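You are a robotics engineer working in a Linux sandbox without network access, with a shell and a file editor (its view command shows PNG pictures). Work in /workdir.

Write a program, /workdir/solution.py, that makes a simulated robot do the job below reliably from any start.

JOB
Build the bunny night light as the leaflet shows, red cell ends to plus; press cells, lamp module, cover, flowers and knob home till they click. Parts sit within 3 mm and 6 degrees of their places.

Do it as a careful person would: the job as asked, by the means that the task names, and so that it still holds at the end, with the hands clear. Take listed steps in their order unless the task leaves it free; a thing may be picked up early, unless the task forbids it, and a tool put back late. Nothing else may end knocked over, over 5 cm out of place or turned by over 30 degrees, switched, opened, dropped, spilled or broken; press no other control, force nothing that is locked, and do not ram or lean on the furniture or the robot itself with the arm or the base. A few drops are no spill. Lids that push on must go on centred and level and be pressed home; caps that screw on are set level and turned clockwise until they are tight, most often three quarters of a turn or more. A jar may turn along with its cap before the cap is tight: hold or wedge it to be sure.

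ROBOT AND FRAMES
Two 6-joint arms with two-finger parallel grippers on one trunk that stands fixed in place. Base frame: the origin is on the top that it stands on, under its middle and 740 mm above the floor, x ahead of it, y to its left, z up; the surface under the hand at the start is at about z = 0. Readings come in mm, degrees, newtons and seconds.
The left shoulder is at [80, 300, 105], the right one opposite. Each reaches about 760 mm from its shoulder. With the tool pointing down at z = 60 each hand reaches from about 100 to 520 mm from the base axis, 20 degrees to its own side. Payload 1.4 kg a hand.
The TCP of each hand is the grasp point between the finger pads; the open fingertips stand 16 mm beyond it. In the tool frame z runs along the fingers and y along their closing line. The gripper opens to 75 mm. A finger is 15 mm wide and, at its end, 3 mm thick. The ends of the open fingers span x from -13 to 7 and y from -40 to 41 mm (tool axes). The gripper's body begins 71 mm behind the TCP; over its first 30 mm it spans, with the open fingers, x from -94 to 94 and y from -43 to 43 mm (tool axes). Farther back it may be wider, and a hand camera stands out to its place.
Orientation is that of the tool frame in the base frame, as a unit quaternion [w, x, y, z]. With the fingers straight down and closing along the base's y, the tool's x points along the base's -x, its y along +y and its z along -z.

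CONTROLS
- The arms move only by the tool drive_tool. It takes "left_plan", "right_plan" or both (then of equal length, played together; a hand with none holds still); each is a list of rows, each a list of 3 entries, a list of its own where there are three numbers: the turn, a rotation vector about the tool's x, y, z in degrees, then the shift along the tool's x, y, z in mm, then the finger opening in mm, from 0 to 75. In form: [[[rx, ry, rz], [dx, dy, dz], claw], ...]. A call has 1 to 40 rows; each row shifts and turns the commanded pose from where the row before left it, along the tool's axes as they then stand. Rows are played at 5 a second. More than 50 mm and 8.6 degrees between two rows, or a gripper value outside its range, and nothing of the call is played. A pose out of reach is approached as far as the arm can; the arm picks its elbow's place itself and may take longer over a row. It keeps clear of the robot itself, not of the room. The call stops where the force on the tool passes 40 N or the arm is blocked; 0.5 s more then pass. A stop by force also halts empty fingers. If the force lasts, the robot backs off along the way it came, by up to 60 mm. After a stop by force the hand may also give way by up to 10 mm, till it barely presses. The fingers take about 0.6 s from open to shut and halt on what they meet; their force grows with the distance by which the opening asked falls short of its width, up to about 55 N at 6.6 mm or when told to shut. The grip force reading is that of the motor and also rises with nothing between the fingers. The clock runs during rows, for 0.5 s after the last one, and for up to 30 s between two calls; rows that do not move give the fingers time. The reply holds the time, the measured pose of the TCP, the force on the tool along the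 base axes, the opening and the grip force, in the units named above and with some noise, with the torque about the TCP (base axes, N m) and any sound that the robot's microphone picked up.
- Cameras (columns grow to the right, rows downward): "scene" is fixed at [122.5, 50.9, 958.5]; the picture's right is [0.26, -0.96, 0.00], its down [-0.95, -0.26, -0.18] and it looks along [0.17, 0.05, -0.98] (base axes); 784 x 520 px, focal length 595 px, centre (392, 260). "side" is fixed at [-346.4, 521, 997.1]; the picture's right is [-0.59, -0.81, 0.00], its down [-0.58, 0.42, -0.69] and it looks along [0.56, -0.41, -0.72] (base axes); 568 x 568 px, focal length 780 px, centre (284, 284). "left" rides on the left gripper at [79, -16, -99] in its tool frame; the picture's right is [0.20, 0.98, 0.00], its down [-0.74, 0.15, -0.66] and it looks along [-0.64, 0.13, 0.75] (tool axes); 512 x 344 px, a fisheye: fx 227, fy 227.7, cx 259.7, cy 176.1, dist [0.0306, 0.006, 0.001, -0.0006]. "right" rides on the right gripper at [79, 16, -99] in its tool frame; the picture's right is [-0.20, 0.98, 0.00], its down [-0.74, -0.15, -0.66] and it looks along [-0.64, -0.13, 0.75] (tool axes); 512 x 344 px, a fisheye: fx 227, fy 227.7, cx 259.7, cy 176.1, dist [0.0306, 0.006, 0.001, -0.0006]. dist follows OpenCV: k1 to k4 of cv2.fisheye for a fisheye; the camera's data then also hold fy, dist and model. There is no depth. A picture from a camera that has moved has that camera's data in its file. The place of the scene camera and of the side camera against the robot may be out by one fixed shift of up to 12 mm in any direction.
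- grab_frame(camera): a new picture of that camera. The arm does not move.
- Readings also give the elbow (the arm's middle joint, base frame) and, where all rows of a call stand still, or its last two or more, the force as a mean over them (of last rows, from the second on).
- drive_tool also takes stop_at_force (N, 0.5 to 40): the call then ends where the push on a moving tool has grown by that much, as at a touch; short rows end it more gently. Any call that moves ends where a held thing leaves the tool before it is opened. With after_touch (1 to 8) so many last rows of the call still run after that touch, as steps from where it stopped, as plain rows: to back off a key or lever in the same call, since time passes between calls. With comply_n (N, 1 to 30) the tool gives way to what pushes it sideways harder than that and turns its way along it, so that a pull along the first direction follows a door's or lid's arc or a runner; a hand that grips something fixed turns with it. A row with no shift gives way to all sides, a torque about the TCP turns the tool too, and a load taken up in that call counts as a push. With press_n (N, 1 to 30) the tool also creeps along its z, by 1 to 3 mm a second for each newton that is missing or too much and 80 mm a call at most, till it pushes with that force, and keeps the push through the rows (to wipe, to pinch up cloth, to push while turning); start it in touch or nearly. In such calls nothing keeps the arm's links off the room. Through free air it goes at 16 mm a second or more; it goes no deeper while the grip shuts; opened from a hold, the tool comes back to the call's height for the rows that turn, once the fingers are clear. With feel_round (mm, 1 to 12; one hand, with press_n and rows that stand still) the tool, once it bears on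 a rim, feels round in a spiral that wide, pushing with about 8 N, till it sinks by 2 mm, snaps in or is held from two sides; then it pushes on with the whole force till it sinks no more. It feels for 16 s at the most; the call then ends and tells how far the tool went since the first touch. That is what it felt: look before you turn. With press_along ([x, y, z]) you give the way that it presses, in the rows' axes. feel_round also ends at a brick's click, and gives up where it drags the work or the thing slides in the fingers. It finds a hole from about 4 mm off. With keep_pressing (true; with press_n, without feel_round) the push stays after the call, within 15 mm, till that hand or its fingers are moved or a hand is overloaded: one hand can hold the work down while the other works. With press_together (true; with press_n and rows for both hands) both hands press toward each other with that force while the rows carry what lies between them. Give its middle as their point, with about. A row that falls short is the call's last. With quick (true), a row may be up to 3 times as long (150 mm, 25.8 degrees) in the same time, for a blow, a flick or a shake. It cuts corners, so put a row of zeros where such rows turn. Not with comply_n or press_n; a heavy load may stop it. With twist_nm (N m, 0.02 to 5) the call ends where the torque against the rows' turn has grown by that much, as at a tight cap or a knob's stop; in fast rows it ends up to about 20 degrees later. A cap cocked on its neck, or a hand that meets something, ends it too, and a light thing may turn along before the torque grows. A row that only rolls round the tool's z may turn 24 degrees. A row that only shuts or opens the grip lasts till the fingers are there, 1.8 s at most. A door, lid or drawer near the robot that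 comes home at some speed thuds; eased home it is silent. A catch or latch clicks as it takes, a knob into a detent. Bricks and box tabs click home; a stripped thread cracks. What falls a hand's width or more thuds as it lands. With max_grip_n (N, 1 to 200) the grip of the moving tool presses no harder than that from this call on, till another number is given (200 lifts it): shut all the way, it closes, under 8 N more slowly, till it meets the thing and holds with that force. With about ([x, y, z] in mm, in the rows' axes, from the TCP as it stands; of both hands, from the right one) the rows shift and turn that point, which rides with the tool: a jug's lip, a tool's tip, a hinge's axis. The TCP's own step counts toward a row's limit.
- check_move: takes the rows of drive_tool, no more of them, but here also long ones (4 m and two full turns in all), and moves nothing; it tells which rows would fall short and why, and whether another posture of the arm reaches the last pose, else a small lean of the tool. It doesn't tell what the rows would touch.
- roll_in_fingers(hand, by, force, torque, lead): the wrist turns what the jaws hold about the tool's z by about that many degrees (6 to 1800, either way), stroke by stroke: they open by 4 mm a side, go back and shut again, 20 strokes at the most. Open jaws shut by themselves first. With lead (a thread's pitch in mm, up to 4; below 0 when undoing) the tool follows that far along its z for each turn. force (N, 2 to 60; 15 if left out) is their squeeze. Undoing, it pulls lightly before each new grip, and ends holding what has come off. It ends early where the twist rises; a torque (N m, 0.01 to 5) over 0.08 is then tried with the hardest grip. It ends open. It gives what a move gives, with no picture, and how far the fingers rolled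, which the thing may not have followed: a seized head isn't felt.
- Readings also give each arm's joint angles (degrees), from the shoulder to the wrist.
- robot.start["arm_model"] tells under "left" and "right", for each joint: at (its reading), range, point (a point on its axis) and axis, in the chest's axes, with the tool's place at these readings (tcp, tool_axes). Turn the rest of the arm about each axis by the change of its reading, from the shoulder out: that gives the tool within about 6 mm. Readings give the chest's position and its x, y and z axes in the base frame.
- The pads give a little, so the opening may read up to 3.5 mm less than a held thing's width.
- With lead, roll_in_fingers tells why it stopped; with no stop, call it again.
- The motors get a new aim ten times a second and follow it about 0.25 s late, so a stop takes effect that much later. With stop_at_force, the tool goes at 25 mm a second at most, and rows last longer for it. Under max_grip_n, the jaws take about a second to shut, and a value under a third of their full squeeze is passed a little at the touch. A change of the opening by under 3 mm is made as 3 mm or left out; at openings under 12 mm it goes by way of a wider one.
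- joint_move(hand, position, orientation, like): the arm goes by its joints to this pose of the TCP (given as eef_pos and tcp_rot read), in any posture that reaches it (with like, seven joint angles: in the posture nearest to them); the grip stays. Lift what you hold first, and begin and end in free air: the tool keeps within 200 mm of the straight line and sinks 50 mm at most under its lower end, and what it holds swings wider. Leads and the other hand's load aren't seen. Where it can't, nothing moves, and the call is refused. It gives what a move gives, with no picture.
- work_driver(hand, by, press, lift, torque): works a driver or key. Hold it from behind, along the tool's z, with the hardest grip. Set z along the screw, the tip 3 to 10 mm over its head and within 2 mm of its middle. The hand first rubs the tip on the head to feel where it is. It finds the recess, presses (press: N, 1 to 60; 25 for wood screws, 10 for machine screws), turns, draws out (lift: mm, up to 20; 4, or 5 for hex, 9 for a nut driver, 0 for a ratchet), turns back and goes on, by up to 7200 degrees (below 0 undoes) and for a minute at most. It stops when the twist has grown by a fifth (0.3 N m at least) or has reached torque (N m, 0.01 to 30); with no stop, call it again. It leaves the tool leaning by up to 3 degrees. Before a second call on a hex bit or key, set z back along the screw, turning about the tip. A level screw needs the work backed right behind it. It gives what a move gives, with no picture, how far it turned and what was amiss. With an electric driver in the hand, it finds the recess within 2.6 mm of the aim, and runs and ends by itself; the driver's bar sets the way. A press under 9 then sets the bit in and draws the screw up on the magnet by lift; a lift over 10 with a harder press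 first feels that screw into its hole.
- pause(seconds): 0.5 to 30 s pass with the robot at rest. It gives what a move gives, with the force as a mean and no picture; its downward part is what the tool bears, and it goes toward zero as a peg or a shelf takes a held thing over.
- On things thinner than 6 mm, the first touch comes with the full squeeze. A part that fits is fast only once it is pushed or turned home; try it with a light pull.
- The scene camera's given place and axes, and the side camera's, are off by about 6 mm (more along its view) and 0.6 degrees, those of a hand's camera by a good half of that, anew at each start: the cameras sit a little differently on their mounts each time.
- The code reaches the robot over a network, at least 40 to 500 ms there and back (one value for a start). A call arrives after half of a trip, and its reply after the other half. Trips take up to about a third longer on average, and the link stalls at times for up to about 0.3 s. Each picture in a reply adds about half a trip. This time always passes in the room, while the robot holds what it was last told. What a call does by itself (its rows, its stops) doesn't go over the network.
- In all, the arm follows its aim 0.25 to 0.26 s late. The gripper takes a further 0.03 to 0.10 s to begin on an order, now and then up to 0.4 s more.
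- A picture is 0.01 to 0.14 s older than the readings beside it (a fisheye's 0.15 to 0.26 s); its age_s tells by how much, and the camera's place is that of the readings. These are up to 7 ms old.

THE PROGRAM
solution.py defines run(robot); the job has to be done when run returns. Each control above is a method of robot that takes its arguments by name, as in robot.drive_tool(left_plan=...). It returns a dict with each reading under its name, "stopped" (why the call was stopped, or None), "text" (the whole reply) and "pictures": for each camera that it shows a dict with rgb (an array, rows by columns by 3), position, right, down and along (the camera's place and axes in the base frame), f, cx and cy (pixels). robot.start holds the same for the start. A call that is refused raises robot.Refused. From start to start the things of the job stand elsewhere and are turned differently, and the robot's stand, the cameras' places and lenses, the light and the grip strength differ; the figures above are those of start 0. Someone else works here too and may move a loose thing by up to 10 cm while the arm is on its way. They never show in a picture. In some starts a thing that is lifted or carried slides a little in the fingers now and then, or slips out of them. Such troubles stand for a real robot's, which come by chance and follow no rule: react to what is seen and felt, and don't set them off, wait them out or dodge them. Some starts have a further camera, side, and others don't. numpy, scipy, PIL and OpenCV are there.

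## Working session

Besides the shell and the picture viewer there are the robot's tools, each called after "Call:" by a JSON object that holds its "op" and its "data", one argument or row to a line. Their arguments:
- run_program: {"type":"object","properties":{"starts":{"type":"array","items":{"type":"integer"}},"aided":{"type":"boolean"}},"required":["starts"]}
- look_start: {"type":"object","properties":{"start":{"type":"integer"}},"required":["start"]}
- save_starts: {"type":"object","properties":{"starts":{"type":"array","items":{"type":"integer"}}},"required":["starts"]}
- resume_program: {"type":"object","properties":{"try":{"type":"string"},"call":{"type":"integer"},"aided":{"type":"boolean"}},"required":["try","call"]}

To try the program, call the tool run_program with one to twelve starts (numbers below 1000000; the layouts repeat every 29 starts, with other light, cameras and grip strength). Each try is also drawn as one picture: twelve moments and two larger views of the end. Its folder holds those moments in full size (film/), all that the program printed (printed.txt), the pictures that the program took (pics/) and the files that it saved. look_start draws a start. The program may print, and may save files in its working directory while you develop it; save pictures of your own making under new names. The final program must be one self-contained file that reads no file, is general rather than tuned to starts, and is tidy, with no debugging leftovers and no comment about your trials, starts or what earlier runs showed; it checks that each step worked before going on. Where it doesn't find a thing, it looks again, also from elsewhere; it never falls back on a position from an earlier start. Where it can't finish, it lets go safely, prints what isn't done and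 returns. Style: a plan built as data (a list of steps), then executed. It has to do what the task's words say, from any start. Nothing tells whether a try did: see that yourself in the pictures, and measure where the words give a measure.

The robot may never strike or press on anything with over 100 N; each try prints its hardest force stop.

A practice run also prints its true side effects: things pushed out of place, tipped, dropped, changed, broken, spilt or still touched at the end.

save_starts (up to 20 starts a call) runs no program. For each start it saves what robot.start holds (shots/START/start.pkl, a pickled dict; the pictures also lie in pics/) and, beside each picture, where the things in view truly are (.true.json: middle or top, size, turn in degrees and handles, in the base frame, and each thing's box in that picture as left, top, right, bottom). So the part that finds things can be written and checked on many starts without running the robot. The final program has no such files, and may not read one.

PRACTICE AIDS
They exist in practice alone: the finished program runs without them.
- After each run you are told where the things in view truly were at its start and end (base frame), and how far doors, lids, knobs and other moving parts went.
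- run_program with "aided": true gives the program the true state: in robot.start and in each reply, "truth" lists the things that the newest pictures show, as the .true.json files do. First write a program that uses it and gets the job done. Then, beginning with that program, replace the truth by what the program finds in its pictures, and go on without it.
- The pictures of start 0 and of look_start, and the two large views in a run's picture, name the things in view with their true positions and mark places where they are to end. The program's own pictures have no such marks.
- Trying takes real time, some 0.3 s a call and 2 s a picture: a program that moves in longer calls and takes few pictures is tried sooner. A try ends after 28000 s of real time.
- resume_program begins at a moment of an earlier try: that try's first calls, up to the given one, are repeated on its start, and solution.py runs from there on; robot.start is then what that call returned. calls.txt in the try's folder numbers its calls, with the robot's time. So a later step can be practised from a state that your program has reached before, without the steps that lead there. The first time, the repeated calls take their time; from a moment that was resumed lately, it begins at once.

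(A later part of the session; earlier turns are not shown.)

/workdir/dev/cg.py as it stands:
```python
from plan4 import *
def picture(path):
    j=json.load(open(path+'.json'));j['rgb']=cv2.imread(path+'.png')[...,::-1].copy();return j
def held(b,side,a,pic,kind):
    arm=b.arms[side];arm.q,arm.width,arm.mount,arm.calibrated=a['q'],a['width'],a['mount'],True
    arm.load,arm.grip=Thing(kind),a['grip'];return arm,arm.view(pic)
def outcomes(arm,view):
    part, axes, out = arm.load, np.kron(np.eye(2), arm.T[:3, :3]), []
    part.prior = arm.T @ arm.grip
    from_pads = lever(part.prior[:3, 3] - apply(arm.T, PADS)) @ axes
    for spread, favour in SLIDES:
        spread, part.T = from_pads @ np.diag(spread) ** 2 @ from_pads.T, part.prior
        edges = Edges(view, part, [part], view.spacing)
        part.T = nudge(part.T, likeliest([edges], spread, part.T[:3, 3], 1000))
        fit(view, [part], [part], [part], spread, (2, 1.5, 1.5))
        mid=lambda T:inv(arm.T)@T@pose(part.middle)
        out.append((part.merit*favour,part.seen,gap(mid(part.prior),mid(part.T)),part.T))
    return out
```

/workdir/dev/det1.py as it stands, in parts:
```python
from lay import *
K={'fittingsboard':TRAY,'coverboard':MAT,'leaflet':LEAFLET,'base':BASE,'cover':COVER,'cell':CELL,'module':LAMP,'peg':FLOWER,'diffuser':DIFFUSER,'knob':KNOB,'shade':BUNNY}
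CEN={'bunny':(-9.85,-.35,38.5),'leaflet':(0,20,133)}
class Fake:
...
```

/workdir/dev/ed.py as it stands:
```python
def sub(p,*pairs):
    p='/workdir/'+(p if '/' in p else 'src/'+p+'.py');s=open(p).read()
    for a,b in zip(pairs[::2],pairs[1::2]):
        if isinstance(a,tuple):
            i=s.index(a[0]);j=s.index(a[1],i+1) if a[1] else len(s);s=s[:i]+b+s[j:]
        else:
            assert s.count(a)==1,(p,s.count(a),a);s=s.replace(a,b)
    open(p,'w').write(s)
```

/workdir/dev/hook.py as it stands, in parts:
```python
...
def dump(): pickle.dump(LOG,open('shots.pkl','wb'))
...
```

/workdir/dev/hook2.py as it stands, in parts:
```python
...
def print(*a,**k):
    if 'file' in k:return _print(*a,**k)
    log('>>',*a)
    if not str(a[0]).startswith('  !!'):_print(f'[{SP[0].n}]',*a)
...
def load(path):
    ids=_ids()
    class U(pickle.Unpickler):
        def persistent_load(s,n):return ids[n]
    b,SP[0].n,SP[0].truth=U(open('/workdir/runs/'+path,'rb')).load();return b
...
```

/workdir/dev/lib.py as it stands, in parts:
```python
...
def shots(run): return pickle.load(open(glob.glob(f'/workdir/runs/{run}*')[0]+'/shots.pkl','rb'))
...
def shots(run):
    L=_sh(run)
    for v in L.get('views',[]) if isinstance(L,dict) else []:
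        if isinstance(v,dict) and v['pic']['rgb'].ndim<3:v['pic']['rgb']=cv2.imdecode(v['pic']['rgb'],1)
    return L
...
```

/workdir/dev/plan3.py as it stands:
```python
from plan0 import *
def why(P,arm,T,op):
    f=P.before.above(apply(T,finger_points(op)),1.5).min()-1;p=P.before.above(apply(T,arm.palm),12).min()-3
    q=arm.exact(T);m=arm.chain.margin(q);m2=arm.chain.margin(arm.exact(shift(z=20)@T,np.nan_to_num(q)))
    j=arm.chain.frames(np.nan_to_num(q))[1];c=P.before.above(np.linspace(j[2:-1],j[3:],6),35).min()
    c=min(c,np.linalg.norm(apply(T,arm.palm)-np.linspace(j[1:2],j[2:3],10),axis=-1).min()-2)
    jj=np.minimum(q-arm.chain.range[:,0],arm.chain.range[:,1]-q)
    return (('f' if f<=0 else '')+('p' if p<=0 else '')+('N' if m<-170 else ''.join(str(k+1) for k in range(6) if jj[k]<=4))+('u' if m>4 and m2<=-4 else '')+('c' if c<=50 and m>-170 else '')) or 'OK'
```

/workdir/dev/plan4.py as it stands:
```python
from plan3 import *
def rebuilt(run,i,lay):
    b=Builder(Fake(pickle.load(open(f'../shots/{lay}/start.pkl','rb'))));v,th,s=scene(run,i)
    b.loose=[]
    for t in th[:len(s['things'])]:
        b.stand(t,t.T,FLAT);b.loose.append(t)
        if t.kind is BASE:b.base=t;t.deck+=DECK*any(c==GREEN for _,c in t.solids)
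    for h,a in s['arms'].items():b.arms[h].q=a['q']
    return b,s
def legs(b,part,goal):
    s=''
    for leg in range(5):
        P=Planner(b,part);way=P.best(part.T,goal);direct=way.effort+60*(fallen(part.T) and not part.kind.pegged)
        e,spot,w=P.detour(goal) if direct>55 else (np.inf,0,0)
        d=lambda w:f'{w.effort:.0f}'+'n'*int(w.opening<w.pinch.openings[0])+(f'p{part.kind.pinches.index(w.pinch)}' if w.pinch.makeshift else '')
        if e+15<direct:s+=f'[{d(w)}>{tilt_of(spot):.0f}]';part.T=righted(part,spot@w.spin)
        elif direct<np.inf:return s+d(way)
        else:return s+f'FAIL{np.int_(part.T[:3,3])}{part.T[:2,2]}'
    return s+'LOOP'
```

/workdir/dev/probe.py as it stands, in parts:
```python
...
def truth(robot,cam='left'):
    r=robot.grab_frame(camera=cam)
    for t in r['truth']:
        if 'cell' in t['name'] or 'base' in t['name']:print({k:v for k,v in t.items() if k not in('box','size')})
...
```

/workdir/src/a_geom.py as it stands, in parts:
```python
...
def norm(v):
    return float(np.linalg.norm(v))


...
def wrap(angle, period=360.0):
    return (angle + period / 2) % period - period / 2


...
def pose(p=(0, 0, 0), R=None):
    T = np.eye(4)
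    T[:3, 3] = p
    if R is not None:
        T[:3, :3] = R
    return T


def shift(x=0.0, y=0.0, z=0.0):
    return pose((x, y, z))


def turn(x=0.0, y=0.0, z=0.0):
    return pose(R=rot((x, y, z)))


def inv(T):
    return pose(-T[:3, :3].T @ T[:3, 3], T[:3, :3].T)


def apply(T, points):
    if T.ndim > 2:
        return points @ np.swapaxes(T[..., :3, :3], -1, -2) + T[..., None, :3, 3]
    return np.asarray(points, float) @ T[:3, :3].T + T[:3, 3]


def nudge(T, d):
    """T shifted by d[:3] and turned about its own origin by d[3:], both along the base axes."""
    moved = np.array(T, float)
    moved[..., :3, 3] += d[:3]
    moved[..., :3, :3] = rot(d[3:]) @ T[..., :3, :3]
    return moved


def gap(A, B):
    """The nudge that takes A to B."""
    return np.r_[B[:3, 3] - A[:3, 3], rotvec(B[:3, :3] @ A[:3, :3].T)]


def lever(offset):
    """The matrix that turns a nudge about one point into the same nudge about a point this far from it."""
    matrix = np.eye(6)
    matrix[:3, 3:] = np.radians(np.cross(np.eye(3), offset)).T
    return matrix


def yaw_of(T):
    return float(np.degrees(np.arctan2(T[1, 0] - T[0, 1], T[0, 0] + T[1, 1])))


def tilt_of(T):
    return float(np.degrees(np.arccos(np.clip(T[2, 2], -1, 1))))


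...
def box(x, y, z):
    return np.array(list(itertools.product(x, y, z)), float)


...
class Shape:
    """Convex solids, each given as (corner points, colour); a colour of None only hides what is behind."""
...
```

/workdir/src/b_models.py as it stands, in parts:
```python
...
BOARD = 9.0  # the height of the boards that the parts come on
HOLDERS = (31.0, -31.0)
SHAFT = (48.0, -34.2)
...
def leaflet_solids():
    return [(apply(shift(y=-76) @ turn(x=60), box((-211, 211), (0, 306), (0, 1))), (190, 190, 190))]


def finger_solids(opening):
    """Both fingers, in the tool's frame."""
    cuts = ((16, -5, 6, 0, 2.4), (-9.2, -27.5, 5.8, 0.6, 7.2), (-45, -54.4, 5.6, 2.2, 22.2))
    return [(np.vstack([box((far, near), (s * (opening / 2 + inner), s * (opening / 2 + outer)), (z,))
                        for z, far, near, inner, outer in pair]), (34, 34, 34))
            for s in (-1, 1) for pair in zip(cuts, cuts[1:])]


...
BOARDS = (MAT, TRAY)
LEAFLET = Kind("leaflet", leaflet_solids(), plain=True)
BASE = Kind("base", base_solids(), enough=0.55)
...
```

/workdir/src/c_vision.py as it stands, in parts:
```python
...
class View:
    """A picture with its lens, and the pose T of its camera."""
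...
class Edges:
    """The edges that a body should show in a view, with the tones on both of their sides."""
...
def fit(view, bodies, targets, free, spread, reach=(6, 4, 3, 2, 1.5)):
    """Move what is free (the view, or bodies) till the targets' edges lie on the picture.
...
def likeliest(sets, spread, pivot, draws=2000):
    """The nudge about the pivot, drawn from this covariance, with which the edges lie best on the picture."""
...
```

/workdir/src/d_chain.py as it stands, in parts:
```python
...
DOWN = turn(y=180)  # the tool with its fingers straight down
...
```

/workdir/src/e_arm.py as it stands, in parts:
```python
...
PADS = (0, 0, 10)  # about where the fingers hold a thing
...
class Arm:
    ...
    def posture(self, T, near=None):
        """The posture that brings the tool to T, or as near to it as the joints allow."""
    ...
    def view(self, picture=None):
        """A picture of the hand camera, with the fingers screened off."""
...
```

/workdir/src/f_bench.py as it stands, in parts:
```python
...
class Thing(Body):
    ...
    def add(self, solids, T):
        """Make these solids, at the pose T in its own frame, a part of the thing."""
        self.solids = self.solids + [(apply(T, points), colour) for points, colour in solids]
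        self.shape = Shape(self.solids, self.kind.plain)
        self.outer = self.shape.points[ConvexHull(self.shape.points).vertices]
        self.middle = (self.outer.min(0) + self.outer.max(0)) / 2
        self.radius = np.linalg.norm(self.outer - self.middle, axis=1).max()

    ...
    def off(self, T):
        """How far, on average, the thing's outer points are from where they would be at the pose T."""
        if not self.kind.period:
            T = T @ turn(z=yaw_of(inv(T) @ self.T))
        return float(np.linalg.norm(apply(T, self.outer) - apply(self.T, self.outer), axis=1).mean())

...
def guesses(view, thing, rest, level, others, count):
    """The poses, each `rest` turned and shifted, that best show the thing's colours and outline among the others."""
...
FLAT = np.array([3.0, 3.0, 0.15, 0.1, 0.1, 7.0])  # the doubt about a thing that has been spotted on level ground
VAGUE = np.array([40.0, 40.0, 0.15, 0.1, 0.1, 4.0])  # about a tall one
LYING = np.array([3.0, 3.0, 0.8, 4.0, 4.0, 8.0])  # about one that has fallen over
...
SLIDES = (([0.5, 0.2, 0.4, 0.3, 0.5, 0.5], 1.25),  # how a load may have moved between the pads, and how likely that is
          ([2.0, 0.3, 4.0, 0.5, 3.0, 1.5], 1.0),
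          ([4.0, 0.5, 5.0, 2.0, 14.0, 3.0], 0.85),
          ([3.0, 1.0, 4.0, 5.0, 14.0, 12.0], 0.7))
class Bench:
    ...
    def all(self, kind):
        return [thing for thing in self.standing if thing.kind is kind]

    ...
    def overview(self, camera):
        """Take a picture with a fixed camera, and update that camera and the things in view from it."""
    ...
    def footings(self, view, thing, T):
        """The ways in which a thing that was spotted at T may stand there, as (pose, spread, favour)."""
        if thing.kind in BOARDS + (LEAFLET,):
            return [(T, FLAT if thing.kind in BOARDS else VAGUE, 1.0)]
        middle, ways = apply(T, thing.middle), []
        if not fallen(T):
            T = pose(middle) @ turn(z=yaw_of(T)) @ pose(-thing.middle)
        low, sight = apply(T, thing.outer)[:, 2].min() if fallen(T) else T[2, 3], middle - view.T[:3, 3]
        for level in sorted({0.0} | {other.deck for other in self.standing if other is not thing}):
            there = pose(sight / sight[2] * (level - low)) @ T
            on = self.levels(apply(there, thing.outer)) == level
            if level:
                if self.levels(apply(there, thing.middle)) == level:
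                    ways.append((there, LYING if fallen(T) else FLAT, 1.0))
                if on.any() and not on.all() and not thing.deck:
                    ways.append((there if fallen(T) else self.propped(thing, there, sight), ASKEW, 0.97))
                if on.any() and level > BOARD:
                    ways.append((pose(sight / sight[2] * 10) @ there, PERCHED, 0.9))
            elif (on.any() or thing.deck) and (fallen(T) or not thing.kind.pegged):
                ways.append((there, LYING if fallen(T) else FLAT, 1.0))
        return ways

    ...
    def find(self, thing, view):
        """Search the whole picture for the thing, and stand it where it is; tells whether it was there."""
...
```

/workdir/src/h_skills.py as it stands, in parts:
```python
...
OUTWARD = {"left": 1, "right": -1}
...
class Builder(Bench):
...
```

View /tmp/m.png

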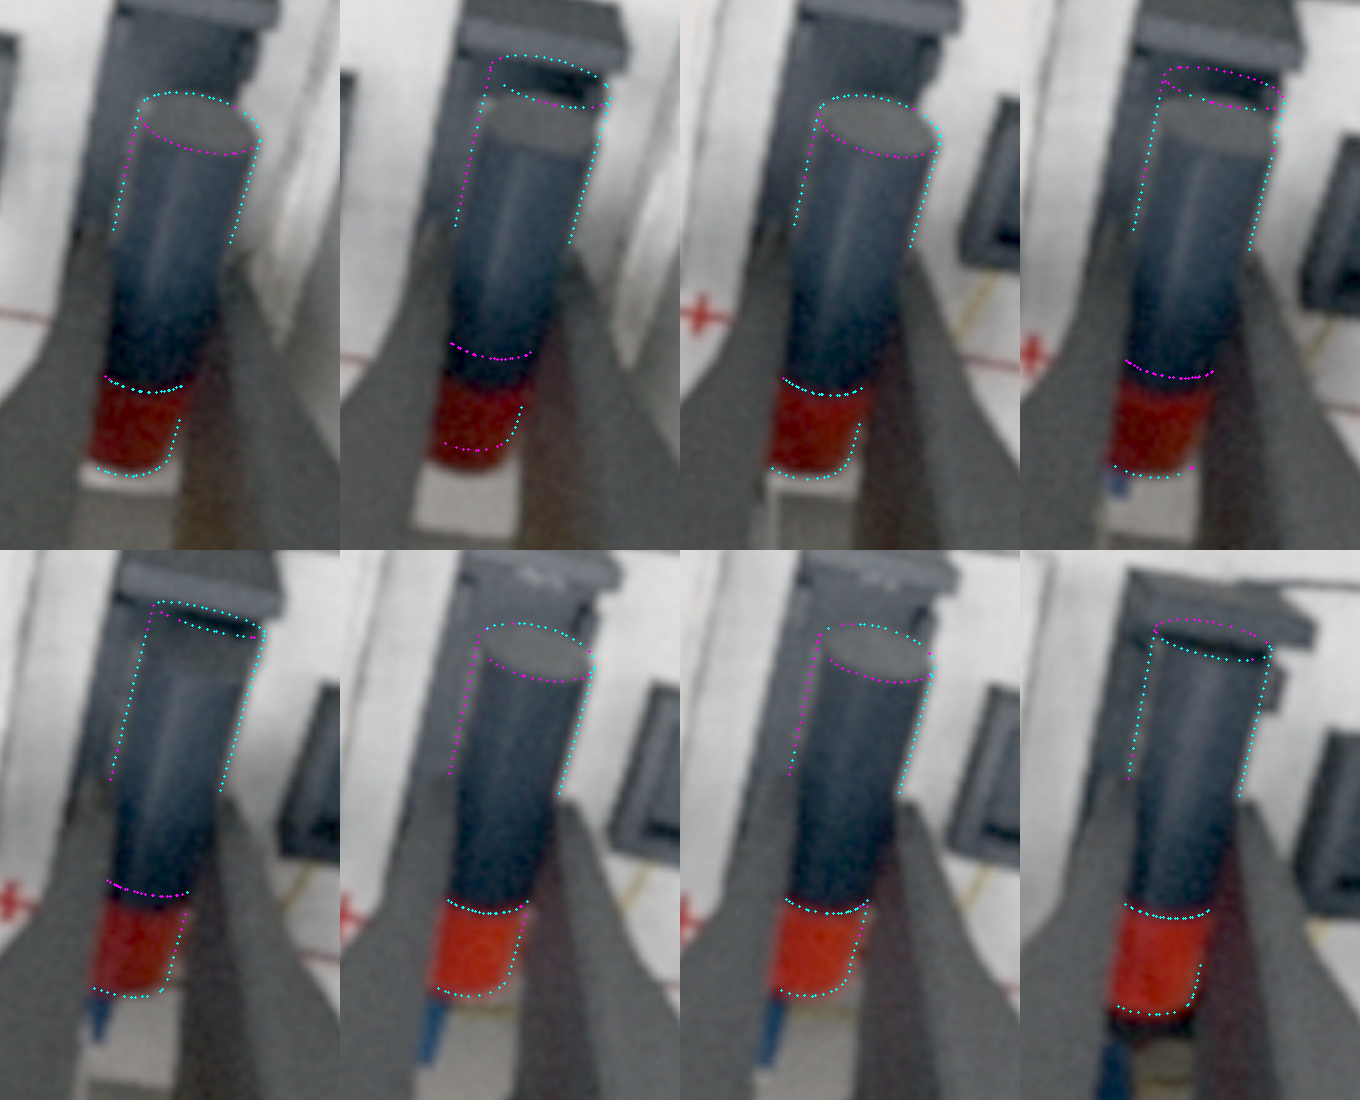

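```bash
cd /workdir && sed -n 1,96p src/c_vision.py; ls runs/*/shots.pkl | awk -F/ '{print substr($2,1,3)}' | uniq -c | tr '\n' ' '; grep -n "def scene" -A22 dev/*.py | cut -d- -f3- | head -30; nproc
```

```text
# ----------------------------------------------------------------------------
# Vision: shapes are drawn into pictures and their edges fitted to the real ones.
# ----------------------------------------------------------------------------

VEIL = 70.0  # added to a colour, it makes the camera's response to shade about proportional
SHADE = 0.35  # light and shade can change the step in brightness at an edge by this much
DUSK = 1.6  # and a tall thing close under the hand can look this much darker


class Body:
    """A shape at the pose T; the last fit saw the part `seen` of its `edges`."""

    def __init__(self, shape, T):
        self.shape, self.T, self.prior = shape, T, T
        self.seen, self.edges = 0.0, 0

    @property
    def merit(self):
        return self.seen * (self.seen * self.edges) ** 0.2

    def correct(self, d):
        self.T = nudge(self.T, d)


class View:
    """A picture with its lens, and the pose T of its camera."""

    def __init__(self, picture):
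        u, _, vt = np.linalg.svd(np.c_[picture["right"], picture["down"], picture["along"]])
        self.T = self.prior = pose(picture["position"], u @ vt)
        self.f = np.array([picture["f"], picture.get("fy", picture["f"])], float)
        self.centre = np.array([picture["cx"], picture["cy"]], float)
        self.dist = np.array(picture["dist"], float) if picture.get("model") == "fisheye" else None
        self.rgb = balanced(picture["rgb"])
        self.tones = tone(cv2.GaussianBlur(self.rgb, (0, 0), 0.8)).astype(np.float32)
        self.size = np.array(self.rgb.shape[1::-1])
        self.spacing = 2.0 if self.dist is None else 3.0  # pixels between the points of an edge
        self.screens = []  # (shape, pose in the camera's frame) of what stands in the way
        self.terms = {}  # how the camera's pose follows from the belief

    def bend(self, angle):
        return angle * np.polyval(np.r_[self.dist[::-1], 1.0], angle ** 2)

    def project(self, points, T=None):
        T = self.T if T is None else T
        p = (np.asarray(points, float) - T[:3, 3]) @ T[:3, :3]
        if self.dist is None:
            return p[..., :2] / np.maximum(p[..., 2:], 1e-6) * self.f + self.centre
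        r = np.maximum(np.hypot(p[..., 0], p[..., 1]), 1e-9)
        return p[..., :2] * (self.bend(np.arctan2(r, p[..., 2])) / r)[..., None] * self.f + self.centre

    def rays(self, pixels):
        m = (np.asarray(pixels, float) - self.centre) / self.f
        r = np.maximum(np.linalg.norm(m, axis=-1, keepdims=True), 1e-9)
        angle = np.arctan(r)
        if self.dist is not None:
            angle = r
            for _ in range(5):
                angle = angle * r / self.bend(angle)
        return np.concatenate([m / r * np.sin(angle), np.cos(angle)], -1) @ self.T[:3, :3].T

    def on_level(self, pixels, z):
        """Where the rays through these pixels meet the height z."""
        rays, eye = self.rays(pixels), self.T[:3, 3]
        return eye + rays * ((z - eye[2]) / np.minimum(rays[..., 2], -1e-6))[..., None]

    def shows(self, pixels, margin=3):
        inside = ((pixels > margin) & (pixels < self.size - 1 - margin)).all(-1)
        if self.dist is not None:
            inside &= np.linalg.norm(pixels - self.centre, axis=-1) < 0.485 * self.size[0] - margin
        return inside

    def screened(self):
        """An image of a quarter of the size: 1 where something stands in the way."""
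        pixels = np.dstack(np.meshgrid(*(np.arange(0, n, 4) for n in self.size)))
        return np.float32(self.cast([], pixels.reshape(-1, 2))[1] >= 0).reshape(pixels.shape[:2])

    def cast(self, bodies, pixels):
        """For each pixel: the depth, the body (-1: none) and its shaded colour (NaN: unknown)."""
        rays = self.rays(pixels)
        depth, owner, colour = np.full(len(rays), np.inf), np.full(len(rays), -1), np.full((len(rays), 3), np.nan)
        for k, body in enumerate(list(bodies) + [Body(shape, self.T @ T) for shape, T in self.screens]):
            R = body.T[:3, :3]
            d, which, normal = body.shape.cast(apply(inv(body.T), self.T[:3, 3]), rays @ R)
            hit = d < depth
            palette = np.array([solid[3] or (np.nan,) * 3 for solid in body.shape.solids], float)
            depth[hit], owner[hit] = d[hit], k
            light = 0.66 + 0.34 * np.maximum(normal[hit] @ R[2], -0.3)
            if body.shape.plain:
                light[:] = 0.9
            colour[hit] = (palette[which[hit]] + VEIL) * light[:, None] - VEIL
        return depth, owner, colour

      1 004       3 005       1 006       1 007       1 008       1 009       4 011      10 012       2 013       2 015       2 016       1 017       1 018       1 019       1 020       2 021       2 022       1 023       4 024       2 025       2 026       2 027       4 028       6 030       2 031       6 032       6 033       3 036       3 039       2 043       2 044       2 045       3 046       1 050       3 051       2 053 dev/lib.py:123:def scene(run,i):
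    s=shots(run)['views'][i];v=View(s['pic']);v.T=v.prior=s['T'];th=[]
    for n,T,seen,edges,sol in s['things']:
        t=Thing(KN[n]);t.T=t.prior=T
        if sol:t.solids=[];t.add(sol,np.eye(4))
        th.append(t)
    a=s['arms'].get(s['cam'])
    if a:
        v.screens=[(Shape([(p,None) for p,_ in finger_solids(a['width'])+[(box((-70,6),(-65,65),(-45,-100)),0)]]),inv(a['mount']))]
        if a['load']:t=Thing(KN[a['load']]);t.T=t.prior=a['T']@a['grip'];th.append(t)
    return v,th,s
2
```

```bash
cd /workdir && cat > dev/cg2.py <<'E'
from cg import *
import functools
def cases(kinds,runs):
    for d in sorted(glob.glob('/workdir/runs/*/shots.pkl')):
        name=d.split('/')[-2]
        if not runs(int(name[:3])):continue
        L=pickle.load(open(d,'rb'))
        for i,s in enumerate(L.get('views',[])):
            a=s['arms'].get(s['cam'])
            if not a or a['load'] not in kinds:continue
            pic=dict(s['pic'])
            if pic['rgb'].ndim<3:pic['rgb']=cv2.imdecode(pic['rgb'],1)
            v=View(pic);v.T=v.prior=a['T']@a['mount'];th=[]
            for n,T,seen,edges,sol in s['things']:
                t=Thing(KN[n]);t.T=t.prior=T;t.seen,t.edges=seen,edges
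                if sol:t.solids=[];t.add(sol,np.eye(4))
                th.append(t)
            v.screens=[(Shape([(p,None) for p,_ in finger_solids(a['width'])+[(box((-70,6),(-65,65),(-45,-100)),0)]]),inv(a['mount']))]
            yield name,i,s,a,v,th
def check(view,T,grip,part,others=(),slides=None):
    axes,outs=np.kron(np.eye(2),T[:3,:3]),[];part.prior=T@grip;bodies=list(others)+[part]
    from_pads=lever(part.prior[:3,3]-apply(T,PADS))@axes
    for spread,favour in slides or SLIDES:
        spread,part.T=from_pads@np.diag(spread)**2@from_pads.T,part.prior
        edges=Edges(view,part,bodies,view.spacing)
        if len(edges.points)>=12:
            part.T=nudge(part.T,likeliest([edges],spread,part.T[:3,3],1000))
            fit(view,bodies,[part],[part],spread,(2,1.5,1.5))
            if part.sighted:outs.append((part.merit*favour,part.T))
    if outs:
        part.T=max(outs,key=lambda o:o[0])[1]
        if part.off(part.prior)>1:return inv(T)@part.T
    return grip
def priors(a,rg):
    about=lambda d:pose(PADS)@nudge(np.eye(4),np.array(d,float))@inv(pose(PADS))@a['grip']
    return [a['grip'],about(rg.normal(size=6)*[.8,0,.8,0,.5,0]),about([rg.normal()*.5,0,-5,0,0,0]),about([0,0,-3,0,rg.choice([-8,8]),0])]
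def err(a,g,part):
    m=pose(part.middle);return gap(a['grip']@m,g@m)
E
cat > /tmp/e1.py <<'E'
from cg2 import *
rg=np.random.default_rng(0);R=[];t0=time.time()
for name,i,s,a,v,th in cases(['cell'],lambda n:n>=24):
    part=Thing(KN[a['load']]);base=[t for t in th if t.kind is BASE]
    R.append((name,i,[[err(a,check(v,a['T'],g,part,o),part) for o in([],base)] for g in priors(a,rg)]))
pickle.dump(R,open('/tmp/e1.pkl','wb'))
E=np.abs(np.array([r[2] for r in R]));print(len(R),time.time()-t0)
for nm,bad in dict(x=E[...,0]>1.5,z=E[...,2]>2,pitch=E[...,4]>6).items():print(nm,bad.mean(0).T.round(2).tolist())
E
dev/q < /tmp/e1.py
```

```text
236 358.45030188560486
x [[0.0, 0.04, 0.28, 0.3], [0.02, 0.09, 0.23, 0.32]]
z [[0.0, 0.02, 0.18, 0.35], [0.01, 0.02, 0.34, 0.41]]
pitch [[0.01, 0.02, 0.16, 0.44], [0.0, 0.03, 0.15, 0.53]]
```

```bash
cd /workdir && for f in runs/0[2-5]*/log.txt; do awk -v f=$(echo $f | cut -d/ -f2) '/PICK/{k=$0; sub(/.*\] /,"",k); split($0,p,"] "); split(p[2],w," "); kind=w[1]} /GRIP/{s=$0; sub(/.*held/,"",s); print f,kind,$3,s}' $f; done | sed 's/  */ /g' | awk '$1>="024"' | cut -c1-130 | grep -v bunny | head -60
```

```text
024_start79 diffuser look#11 0.87/46 ERR [ 1.7 0.5 -4.1] y0 t90/90 GRIP [-3. 0. 3.1 0. -0.2 -0.1]
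026_start100 flower look#71 0.64/55 ERR [ 1. -1.1 -0.5] y12 t0/7 GRIP [-1. 0. -0.4 -0. 0.1 0. ]
026_start100 flower look#73 0.65/105 ERR [ 2. -0.3 -0.7] y11 t0/12 GRIP [-1.1 -0. -0.5 0. 0.1 -0. ]
026_start100 flower look#74 0.47/94 ERR [ 3.9 -0.6 -2.1] y11 t2/12 GRIP [-1.5 0.3 1.9 0. -2.1 0.4]
026_start100 flower look#79 0.49/113 ERR [-0.9 1.2 3.2] y-3 t69/83 GRIP [ 2.5 -0.6 -3.7 0.7 1.1 -2.1]
026_start100 flower look#107 0.74/105 ERR [-1.2 0.7 2.4] y-15 t3/3 GRIP [ 2. 0.4 -2.4 -0.7 -1.9 2. ]
026_start100 knob look#118 0.39/51 ERR [-0.3 0.3 1.5] y0 t2/180 GRIP [ 2.3 -0.2 -0.9 0.1 2. 0.3]
026_start100 knob look#125 0.89/44 ERR [-4.5 -1.2 8. ] y0 t9/179 GRIP [ 3. 0.9 -7.7 -1.2 -8.9 -0.3]
026_start100 knob look#131 0.70/47 ERR [-0.6 0.4 2.6] y0 t9/180 GRIP [ 0.6 0.1 -2.8 -0.3 -8.9 -0.2]
026_start100 knob look#134 0.61/41 ERR [-2.2 -0. 4. ] y0 t1/172 GRIP [ 0.8 0. -1.7 -0. -0.7 -0. ]
026_start100 knob look#144 0.57/47 ERR [-3.8 0.3 -2.9] y0 t18/179 GRIP [ 8.2 -0.2 1.8 0.6 18. -0.4]
026_start100 knob look#160 0.76/46 ERR [-0.7 -0.1 1.9] y0 t4/175 GRIP [ 0. 0.1 -1.3 -0.2 -4.1 -0. ]
026_start100 knob look#184 0.86/42 ERR [-1.6 -0.3 3.5] y0 t4/175 GRIP [-0.8 0. 0.8 0. -4.6 -0. ]
026_start100 knob look#188 0.50/40 ERR [-1. -0.5 4.3] y0 t0/169 GRIP [-0.4 0.1 1.6 -0. -0.3 -0. ]
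026_start104 lamp look#26 0.50/60 ERR [-2.5 -0.1 6.6] y2 t94/90 GRIP [ 2.2 0.2 -4.8 0. -1.3 -1.1]
026_start104 flower look#74 0.70/106 ERR [ 0.1 -0.2 2.8] y-15 t1/2 GRIP [ 1.3 0.2 -1.9 -0. -0.6 0.3]
026_start104 flower look#85 0.84/98 ERR [ 2.5 0. -4.2] y-15 t1/5 GRIP [-0.7 0.3 2.3 -0.1 -3.5 0.9]
026_start104 flower look#100 0.69/93 ERR [ 2.4 0.4 -3.9] y-14 t7/10 GRIP [-1.5 0.2 2.2 -0.3 -7.8 0.5]
026_start104 flower look#115 0.46/101 ERR [ 4.1 0. -5. ] y-2 t7/59 GRIP [ 0.6 -0.1 -4.2 0.1 6.7 -0.1]
026_start104 flower look#123 0.50/102 ERR [ 7.5 0.1 -2.8] y7 t7/68 GRIP [-5.1 0.6 -6.1 -1. -6.9 2.6]
027_start105 cover look#17 0.86/439 ERR [ 0.1 -0.1 0.8] y0 t1/1 GRIP [-0.3 0.3 2.1 -0.2 -0.4 0.5]
027_start110 diffuser look#61 0.87/46 ERR [-0.1 -1.2 1.3] y0 t23/155 GRIP [-1.1 -0.1 2.3 0. -1.2 -0.2]
028_start131 knob look#41 0.93/45 ERR [-0.9 0.6 1.2] y0 t3/0 GRIP [ 0.2 0. -0.8 0. -3. 0.1]
030_start141 knob look#44 0.91/43 ERR [-0.1 0.3 1.8] y0 t3/0 GRIP [ 0.4 0. -1.2 -0. -3. 0. ]
031_start148 flower look#28 0.71/58 ERR [ 1.8 0.1 -2. ] y2 t105/105 GRIP [-0.7 0.1 1.6 -0.1 -0.1 -0.1]
031_start153 lamp look#9 0.78/91 ERR [ 1. 0.9 -1.2] y1 t0/0 GRIP [-1. -0.2 -0.5 0. 0. -0.1]
031_start153 lamp look#11 0.79/87 ERR [ 1.5 1. -2.1] y2 t0/0 GRIP [-1.1 -0.2 -0.6 0. 0.1 -0. ]
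031_start153 flower look#26 0.67/95 ERR [ 0.2 0.1 -0.8] y-5 t97/98 GRIP [ 0.2 -0.9 -1.1 -0.1 6.7 -3.1]
032_start149 cover look#26 0.87/478 ERR [ 0.3 -0.8 -0.1] y0 t1/1 GRIP [ 1.3 0.2 -0. -0.3 1. -0.2]
032_start149 cover look#35 0.86/348 ERR [ 1.3 -0.1 0.4] y1 t9/9 GRIP [-6.2 1.3 -0.4 -1.4 -8.3 0.2]
032_start149 cover look#38 0.81/346 ERR [1.2 0.2 0.9] y0 t9/9 GRIP [-5.8 0.2 -1.5 -0.2 -8.2 -1.7]
032_start169 knob look#36 0.94/47 ERR [-0.7 1.2 1.4] y0 t3/0 GRIP [ 0.5 -0.1 -1.1 -0. -2.4 -0. ]
033_start176 cover look#17 0.90/355 ERR [ 0.1 -0.7 1.5] y0 t1/1 GRIP [-1. 0.3 0.6 -0.2 -0.5 -0.2]
033_start177 cell look#8 0.79/80 ERR [-0.1 -0.7 -0.1] y-1 t1/2 GRIP [ 0.6 -0.2 -0.7 0. 1. -1. ]
033_start177 cover look#18 0.86/408 ERR [ 0.5 -1.5 0. ] y0 t1/1 GRIP [-1. 0. 0.7 0.2 -0.8 -0.2]
033_start177 knob look#36 0.96/49 ERR [-1.3 0. 1.6] y0 t3/0 GRIP [ 0.8 -0. -1.5 -0. -3.2 0. ]
036_start214 knob look#38 0.98/43 ERR [-0.8 0.1 1.3] y0 t2/0 GRIP [ 0.3 0. -0.8 0.1 -2.4 0. ]
036_start229 cover look#19 0.93/334 ERR [-0.4 0.5 -0.3] y0 t1/1 GRIP [-1. 0.1 7.4 -0.2 -1. -0. ]
039_start222 cell look#6 0.89/54 ERR [-0.7 -0.1 0.7] y-0 t1/1 GRIP [-0.8 -0.1 0.2 -0. 1.2 -0.3]
044_start222 cover look#23 0.93/354 ERR [0.2 1.4 0.4] y-1 t0/0 GRIP [-0.1 0.2 5.2 0. -0.3 0.3]
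044_start222 flower look#28 0.86/79 ERR [0. 0.6 0.5] y2 t11/11 GRIP [ -3.3 -0.6 0.3 1.2 -11.9 -10.2]
044_start222 flower look#35 0.84/61 ERR [0.9 0.2 1.6] y-1 t7/12 GRIP [ 2.1 0.1 -0.2 -2.1 7.2 13.4]
044_start222 flower look#41 0.59/73 ERR [-0.7 -1.1 1.1] y-4 t9/12 GRIP [-2.6 1. 0.6 -1.6 -8.6 11.3]
044_start77777 cover look#23 0.91/374 ERR [0.2 0.2 0.7] y0 t0/1 GRIP [-0.4 0.1 3.3 -0.1 -0.1 -3.1]
044_start77777 flower look#30 0.86/83 ERR [-0.8 -0.1 2.1] y2 t10/12 GRIP [ 3. -0.3 -0.8 2.2 10. -13.3]
044_start77777 flower look#35 0.85/71 ERR [0.3 0.1 1.2] y-2 t10/13 GRIP [ 2.6 -0.4 0.1 -0.8 9.1 13.1]
044_start77777 flower look#40 0.53/66 ERR [ 2.2 -0.1 2.4] y-15 t12/2 GRIP [-0.9 -0. -1.2 -0. -0.7 0.1]
044_start77777 flower look#41 0.56/66 ERR [ 0.6 -0.5 0.9] y-0 t4/4 GRIP [ 2.8 -0.3 1.2 -1.5 7.8 14.1]
045_start222 cell look#7 0.83/52 ERR [-0.4 0.3 0.1] y-1 t2/2 GRIP [-1.1 -0.1 -4.5 0. 2.5 -0.4]
045_start222 cell look#9 0.43/51 ERR [-3.1 0.5 1. ] y-1 t12/3 GRIP [ -1.9 0.1 -5.4 -0.1 -11.9 0. ]
045_start222 cell look#11 0.61/51 ERR [-2.6 1.2 2.1] y-1 t15/10 GRIP [ -2.3 0. -1.9 -0.1 -14.8 0.4]
045_start222 cell look#14 0.71/51 ERR [-3.4 -0.4 1.9] y3 t2/22 GRIP [-0.1 -0.3 -0.2 -0.3 -0.4 4.1]
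045_start222 cell look#26 0.79/56 ERR [ 0.5 0.9 -1.6] y-1 t1/1 GRIP [-1.2 -0. -2.9 0. -0.8 -0.2]
045_start222 cell look#28 0.80/55 ERR [ 0.2 -6.2 -2. ] y-0 t0/1 GRIP [ 0.1 -0. -2.4 -0. -0.3 -0. ]
045_start222 cell look#31 0.80/55 ERR [ 0.1 -8.7 -1.5] y0 t1/1 GRIP [ 0.7 0. -2.4 -0. -0.3 0.1]
045_start231 cell look#7 0.64/61 ERR [1.4 0.1 0.1] y1 t11/1 GRIP [ -1.5 -0.1 -4.2 -0. -11.4 0.1]
045_start231 cell look#10 0.55/67 ERR [-1.8 0. -1.3] y3 t0/10 GRIP [ 5.3 0.3 -3.2 -0.1 -0.2 1.8]
045_start231 cell look#12 0.93/61 ERR [ 2.3 -0.2 0.7] y1 t10/10 GRIP [ 2.9 -0.3 -4.9 0.2 10.1 -1.8]
045_start231 flower look#58 0.91/65 ERR [-1.3 -0.2 0.6] y4 t4/3 GRIP [ 0.3 0.5 0.9 1.4 3. -5.5]
051_start248 diffuser look#48 0.91/43 ERR [-2. -0.1 1.3] y0 t2/4 GRIP [ 2.3 -0. -1.5 0. 2.5 0. ]
```

```bash
cd /workdir && cat >> dev/cg2.py <<'E'
HYP=[s for s,_ in SLIDES[:1]]+[[0.6,0.2,4.0,0.3,0.7,0.7],[2.0, 0.3, 4.0, 0.5, 3.0, 1.5],[4.0, 0.5, 5.0, 2.0, 14.0, 3.0],[3.0, 1.0, 4.0, 5.0, 14.0, 12.0]]
def table(view,a,grip,part,others=()):
    T=a['T'];axes,outs=np.kron(np.eye(2),T[:3,:3]),[];part.prior=T@grip;bodies=list(others)+[part]
    from_pads=lever(part.prior[:3,3]-apply(T,PADS))@axes
    for spread in HYP:
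        spread,part.T=from_pads@np.diag(spread)**2@from_pads.T,part.prior
        edges=Edges(view,part,bodies,view.spacing);m=0
        if len(edges.points)>=12:
            part.T=nudge(part.T,likeliest([edges],spread,part.T[:3,3],1000))
            fit(view,bodies,[part],[part],spread,(2,1.5,1.5));m=part.merit*part.sighted
        outs.append(np.r_[err(a,inv(T)@part.T if m and part.off(part.prior)>1 else grip,part),m,part.seen])
    return outs
def score(R,fav):
    E=np.array([r[2] for r in R]);k=(E[...,6]*fav).argmax(-1);E=np.abs(np.take_along_axis(E,k[...,None,None],-2)[...,0,:])
    return ' '.join(f'{nm}{(100*bad.mean(0)).round().astype(int).tolist()}' for nm,bad in dict(x=E[...,0]>1.5,z=E[...,2]>2,rot=np.linalg.norm(E[...,3:6],axis=-1)>6).items())
E
cat > /tmp/e1.py <<'E'
from cg2 import *
rg=np.random.default_rng(0);R=[];t0=time.time()
for name,i,s,a,v,th in cases(['cell'],lambda n:n>=24 and n!=45):
    part=Thing(KN[a['load']])
    R.append((name,i,[table(v,a,g,part) for g in priors(a,rg)]))
pickle.dump(R,open('/tmp/e1.pkl','wb'));print(len(R),time.time()-t0)
for fav in([1.25,0,1,.85,.7],[1.25,1.15,1,.85,.7],[1.25,1.2,1,.7,.6],[1.25,1.2,.9,.6,.5],[1.25,1.2,0,0,0]):print(fav,score(R,fav))
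E
dev/q < /tmp/e1.py
```

```text
194 179.9149227142334
[1.25, 0, 1, 0.85, 0.7] x[0, 2, 23, 27] z[0, 1, 12, 36] rot[0, 1, 12, 44]
[1.25, 1.15, 1, 0.85, 0.7] x[0, 2, 1, 21] z[0, 3, 2, 31] rot[0, 1, 1, 49]
[1.25, 1.2, 1, 0.7, 0.6] x[0, 3, 1, 19] z[0, 3, 1, 31] rot[0, 1, 0, 59]
[1.25, 1.2, 0.9, 0.6, 0.5] x[0, 3, 1, 13] z[0, 3, 1, 32] rot[0, 1, 0, 73]
[1.25, 1.2, 0, 0, 0] x[0, 4, 0, 0] z[0, 4, 2, 38] rot[0, 0, 0, 100]
```

```bash
cd /workdir && cat > /tmp/e2.py <<'E'
from cg2 import *
rg=np.random.default_rng(0);R={};t0=time.time();cnt={}
for name,i,s,a,v,th in cases(['lamp module','cover','flower','knob','diffuser','bunny'],lambda n:n>=27 and n not in(44,45)):
    part=Thing(KN[a['load']]);cnt[part.name]=cnt.get(part.name,0)+1
    if tilt_of(a['T']@a['grip'])>20 or cnt[part.name]%{'cover':3,'flower':3}.get(part.name,1):continue
    R.setdefault(part.name,[]).append((name,i,[table(v,a,g,part) for g in priors(a,rg)]))
pickle.dump(R,open('/tmp/e2.pkl','wb'));print(time.time()-t0)
for k,r in R.items():
  print(k,len(r))
  for fav in([1.25,0,1,.85,.7],[1.25,1.1,1,.85,.7],[1.25,1.15,1,.85,.7],[1.3,1.15,1,.8,.65]):print('  ',fav,score(r,fav))
E
(OMP_NUM_THREADS=1 dev/q < /tmp/e2.py > /tmp/e2.out 2>&1 &) ; cat > /tmp/l1.py <<'E'
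from cg import *
import os,re
seen=set();R=[]
for d in sorted(glob.glob('../runs/0[2-5]*'))[::-1]:
    n=int(d.split('start')[1]);p=d+'/pics/004_scene'
    if n in seen or not os.path.exists(p+'.png'):continue
    seen.add(n);t=truth(n%29);st=pickle.load(open(f'../shots/{n%29}/start.pkl','rb'))
    b=Builder(Fake(st,{'scene':picture(p)}))
    for arm in b.arms.values():
        s=OUTWARD[arm.side];arm.q=arm.posture(shift(180, 500 * s, 190) @ turn(z=60 * s) @ turn(y=-20) @ DOWN)
    v=b.overview('scene');tr,mat,lf=b.loose[:3];b.find(tr,v);b.find(mat,v)
    P=lambda x:shift(*x['centre'][:2])@turn(z=x['yaw']);TT=P(t['fittingsboard'][0]);Tr=min((tr.T@turn(z=a) for a in(0,180)),key=lambda T:abs(wrap(yaw_of(T)-yaw_of(TT))))
    L=Tr@inv(TT)@P(t['leaflet'][0])@shift(y=-20)
    gs=guesses(v,lf,np.eye(4),0,b.standing,4);ok=b.find(lf,v);e=inv(L)@lf.T
    R.append((n,p,L))
    if not ok or norm(e[:2,3])>25 or abs(yaw_of(e))>5:print(n,ok,e[:2,3].round(),round(yaw_of(e)),[(np.int_((inv(L)@T)[:2,3]).tolist(),round(yaw_of(inv(L)@T)),round(float(s),2)) for T,s in gs],flush=True)
pickle.dump(R,open('/tmp/l1.pkl','wb'));print(len(R))
E
OMP_NUM_THREADS=1 dev/q < /tmp/l1.py
```

```text
270 True [ -25. -145.] -180 [([0, -67], 2, 0.19), ([0, -67], -178, 0.19), ([-160, -71], 2, 0.16), ([-160, -71], -178, 0.16)]
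156 True [-13. -65.] 180 [([1, -28], 1, 0.26), ([1, -28], -179, 0.26), ([-158, -40], 4, 0.15), ([-158, -40], -176, 0.15)]
106
```

```bash
cd /workdir && dev/q <<'E'
from ed import *
sub('f_bench','''        if thing.kind in BOARDS + (LEAFLET,):
            return [(T, FLAT if thing.kind in BOARDS else VAGUE, 1.0)]
''','''        if thing.kind is LEAFLET:  # it leans back, away from the robot
            return [(T, VAGUE, 1.0)] if T[:2, 1] @ T[:2, 3] > 0 else []
        if thing.kind in BOARDS:
            return [(T, FLAT, 1.0)]
''')
E
sed -i 's/>25 or abs(yaw_of(e))>5/>15 or abs(yaw_of(e))>3/' /tmp/l1.py; OMP_NUM_THREADS=1 dev/q < /tmp/l1.py; sleep 200; cat /tmp/e2.out
```

```text
270 True [ -28. -140.] 0 [([0, -67], 2, 0.19), ([0, -67], -178, 0.19), ([-160, -71], 2, 0.16), ([-160, -71], -178, 0.16)]
261 True [  3. -15.] -1 [([-1, -46], 179, 0.24), ([-1, -46], -1, 0.24), ([-33, -333], 84, 0.16), ([-33, -333], -96, 0.16)]
258 True [ -1. -16.] 1 [([2, -66], -178, 0.25), ([2, -66], 2, 0.25), ([130, 65], -90, 0.18), ([130, 65], 90, 0.18)]
242 True [ -2. -15.] 0 [([-3, -62], 179, 0.21), ([-3, -62], -1, 0.21), ([-346, -134], 91, 0.16), ([-346, -134], -89, 0.16)]
156 False [ 147. -542.] 93 [([1, -28], 1, 0.26), ([1, -28], -179, 0.26), ([-158, -40], 4, 0.15), ([-158, -40], -176, 0.15)]
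166 True [ -2. -15.] 0 [([-1, -68], -179, 0.23), ([-1, -68], 1, 0.23), ([187, -482], 178, 0.16), ([187, -482], -2, 0.16)]
159 True [  2. -16.] 0 [([-2, -50], -1, 0.21), ([-2, -50], 179, 0.21), ([25, -477], -178, 0.15), ([25, -477], 2, 0.15)]
79 True [ -0. -15.] 0 [([0, -62], 0, 0.19), ([0, -62], -180, 0.19), ([183, -481], -6, 0.14), ([183, -481], 174, 0.14)]
106
643.2167479991913
lamp module 97
   [1.25, 0, 1, 0.85, 0.7] x[0, 2, 9, 11] z[0, 0, 18, 33] rot[0, 1, 1, 33]
   [1.25, 1.1, 1, 0.85, 0.7] x[0, 2, 4, 10] z[0, 0, 9, 40] rot[0, 1, 1, 37]
   [1.25, 1.15, 1, 0.85, 0.7] x[0, 2, 4, 9] z[0, 0, 8, 43] rot[0, 1, 1, 41]
   [1.3, 1.15, 1, 0.8, 0.65] x[0, 2, 3, 7] z[0, 0, 8, 44] rot[0, 1, 0, 42]
cover 39
   [1.25, 0, 1, 0.85, 0.7] x[0, 0, 0, 0] z[0, 0, 0, 0] rot[0, 0, 0, 0]
   [1.25, 1.1, 1, 0.85, 0.7] x[0, 0, 0, 0] z[0, 0, 0, 0] rot[0, 0, 0, 0]
   [1.25, 1.15, 1, 0.85, 0.7] x[0, 0, 0, 0] z[0, 0, 0, 0] rot[0, 0, 0, 0]
   [1.3, 1.15, 1, 0.8, 0.65] x[0, 0, 0, 0] z[0, 0, 0, 0] rot[0, 0, 0, 0]
flower 87
   [1.25, 0, 1, 0.85, 0.7] x[0, 1, 7, 16] z[0, 0, 15, 10] rot[0, 0, 0, 28]
   [1.25, 1.1, 1, 0.85, 0.7] x[0, 3, 2, 11] z[0, 1, 7, 8] rot[0, 0, 0, 36]
   [1.25, 1.15, 1, 0.85, 0.7] x[0, 3, 0, 11] z[0, 1, 6, 7] rot[0, 0, 0, 41]
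   [1.3, 1.15, 1, 0.8, 0.65] x[0, 3, 0, 15] z[0, 1, 6, 14] rot[0, 0, 0, 51]
knob 90
   [1.25, 0, 1, 0.85, 0.7] x[0, 6, 17, 17] z[0, 1, 19, 20] rot[0, 0, 8, 39]
   [1.25, 1.1, 1, 0.85, 0.7] x[0, 6, 9, 14] z[0, 2, 10, 17] rot[0, 0, 4, 41]
   [1.25, 1.15, 1, 0.85, 0.7] x[0, 6, 4, 13] z[0, 2, 8, 12] rot[0, 0, 2, 53]
   [1.3, 1.15, 1, 0.8, 0.65] x[0, 3, 4, 13] z[0, 1, 6, 11] rot[0, 0, 1, 54]
bunny 118
   [1.25, 0, 1, 0.85, 0.7] x[0, 0, 10, 22] z[0, 1, 15, 13] rot[0, 1, 1, 18]
   [1.25, 1.1, 1, 0.85, 0.7] x[0, 0, 4, 22] z[1, 1, 8, 11] rot[0, 1, 0, 19]
   [1.25, 1.15, 1, 0.85, 0.7] x[0, 0, 4, 23] z[1, 2, 9, 11] rot[0, 1, 0, 20]
   [1.3, 1.15, 1, 0.8, 0.65] x[0, 0, 4, 26] z[1, 2, 9, 14] rot[0, 0, 0, 25]
diffuser 97
   [1.25, 0, 1, 0.85, 0.7] x[0, 2, 2, 35] z[0, 1, 2, 36] rot[0, 0, 0, 10]
   [1.25, 1.1, 1, 0.85, 0.7] x[0, 2, 0, 35] z[0, 1, 0, 35] rot[0, 0, 0, 11]
   [1.25, 1.15, 1, 0.85, 0.7] x[0, 2, 0, 35] z[0, 1, 0, 35] rot[0, 0, 0, 15]
   [1.3, 1.15, 1, 0.8, 0.65] x[0, 3, 0, 35] z[0, 1, 0, 39] rot[0, 0, 0, 21]
```

```bash
cd /workdir && dev/q <<'E'
from ed import *
sub('f_bench','''        if thing.kind is LEAFLET:  # it leans back, away from the robot
            return [(T, VAGUE, 1.0)] if T[:2, 1] @ T[:2, 3] > 0 else []
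''','''        if thing.kind is LEAFLET:  # it leans away from the robot, behind all else, and looks nearer than it is
            return [(T, VAGUE, 1.0) for T in [T @ shift(y=y) for y in (0, 35, 70, 105)] if T[:2, 1] @ T[:2, 3] > 0
                    and all(apply(inv(T) @ other.T, other.middle)[1] < FOOT - 50 for other in self.standing)]
''','VAGUE = np.array([40.0, 40.0,','VAGUE = np.array([30.0, 30.0,',
'''          ([2.0, 0.3, 4.0, 0.5, 3.0, 1.5], 1.0),
''','''          ([0.6, 0.2, 4.0, 0.3, 0.7, 0.7], 1.13),
          ([2.0, 0.3, 4.0, 0.5, 3.0, 1.5], 1.0),
''')
sub('b_models','shift(y=-76) @ turn(x=60)','shift(y=FOOT) @ turn(x=60)','HOLDERS = (31.0','FOOT = -76.0  # where the leaflet\'s lower edge stands, along its y\nHOLDERS = (31.0')
from plan4 import *
for n in range(29):
    t=truth(n);P=lambda x:shift(*x['centre'][:2])@turn(z=x['yaw']);L=inv(P(t['leaflet'][0])@shift(y=-20))
    print(n,*[f"{k[:4]}{(L@P(t[k][0]))[1,3]-FOOT:.0f}/{apply(L@P(t[k][0]),Thing(K[k]).outer)[:,1].max()-FOOT:.0f}" for k in K if K[k] in BOARDS],end=' | ')
E
OMP_NUM_THREADS=1 dev/q < /tmp/l1.py
```

```text
0 fitt-163/-46 cove-150/-21 | 1 fitt-187/-75 cove-168/-42 | 2 fitt-219/-98 cove-148/-16 | 3 fitt-172/-58 cove-202/-82 | 4 fitt-196/-76 cove-132/-7 | 5 fitt-165/-43 cove-149/-24 | 6 fitt-185/-72 cove-158/-31 | 7 fitt-155/-35 cove-196/-66 | 8 fitt-188/-70 cove-201/-80 | 9 fitt-147/-35 cove-136/-15 | 10 fitt-195/-82 cove-185/-63 | 11 fitt-169/-59 cove-172/-46 | 12 fitt-191/-78 cove-164/-41 | 13 fitt-190/-76 cove-165/-39 | 14 fitt-172/-61 cove-203/-80 | 15 fitt-183/-65 cove-148/-22 | 16 fitt-199/-80 cove-142/-13 | 17 fitt-193/-69 cove-157/-36 | 18 fitt-149/-28 cove-168/-47 | 19 fitt-135/-13 cove-179/-51 | 20 fitt-175/-60 cove-180/-50 | 21 fitt-168/-53 cove-177/-53 | 22 fitt-182/-69 cove-159/-36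 | 23 fitt-155/-38 cove-143/-20 | 24 fitt-204/-86 cove-152/-18 | 25 fitt-206/-93 cove-167/-39 | 26 fitt-213/-100 cove-170/-38 | 27 fitt-204/-90 cove-167/-45 | 28 fitt-186/-64 cove-143/-14 | 261 True [  3. -16.] -1 [([-1, -46], 179, 0.24), ([-1, -46], -1, 0.24), ([-33, -333], 84, 0.16), ([-33, -333], -96, 0.16)]
258 True [ -1. -17.] 1 [([2, -66], -178, 0.25), ([2, -66], 2, 0.25), ([130, 65], -90, 0.18), ([130, 65], 90, 0.18)]
242 True [ -2. -17.] 0 [([-3, -62], 179, 0.21), ([-3, -62], -1, 0.21), ([-346, -134], 91, 0.16), ([-346, -134], -89, 0.16)]
228 True [ -2. -16.] 0 [([3, -61], 3, 0.19), ([3, -61], -177, 0.19), ([-332, -265], 89, 0.15), ([-332, -265], -91, 0.15)]
216 True [ -7. -13.] 0 [([-35, -55], -180, 0.18), ([-35, -55], 0, 0.18), ([-181, -344], 92, 0.15), ([-181, -344], -88, 0.15)]
166 True [ -2. -17.] 0 [([-1, -68], -179, 0.23), ([-1, -68], 1, 0.23), ([187, -482], 178, 0.16), ([187, -482], -2, 0.16)]
159 True [  2. -17.] 0 [([-2, -50], -1, 0.21), ([-2, -50], 179, 0.21), ([25, -477], -178, 0.15), ([25, -477], 2, 0.15)]
79 True [ -1. -17.] 0 [([0, -62], 0, 0.19), ([0, -62], -180, 0.19), ([183, -481], -6, 0.14), ([183, -481], 174, 0.14)]
106
```

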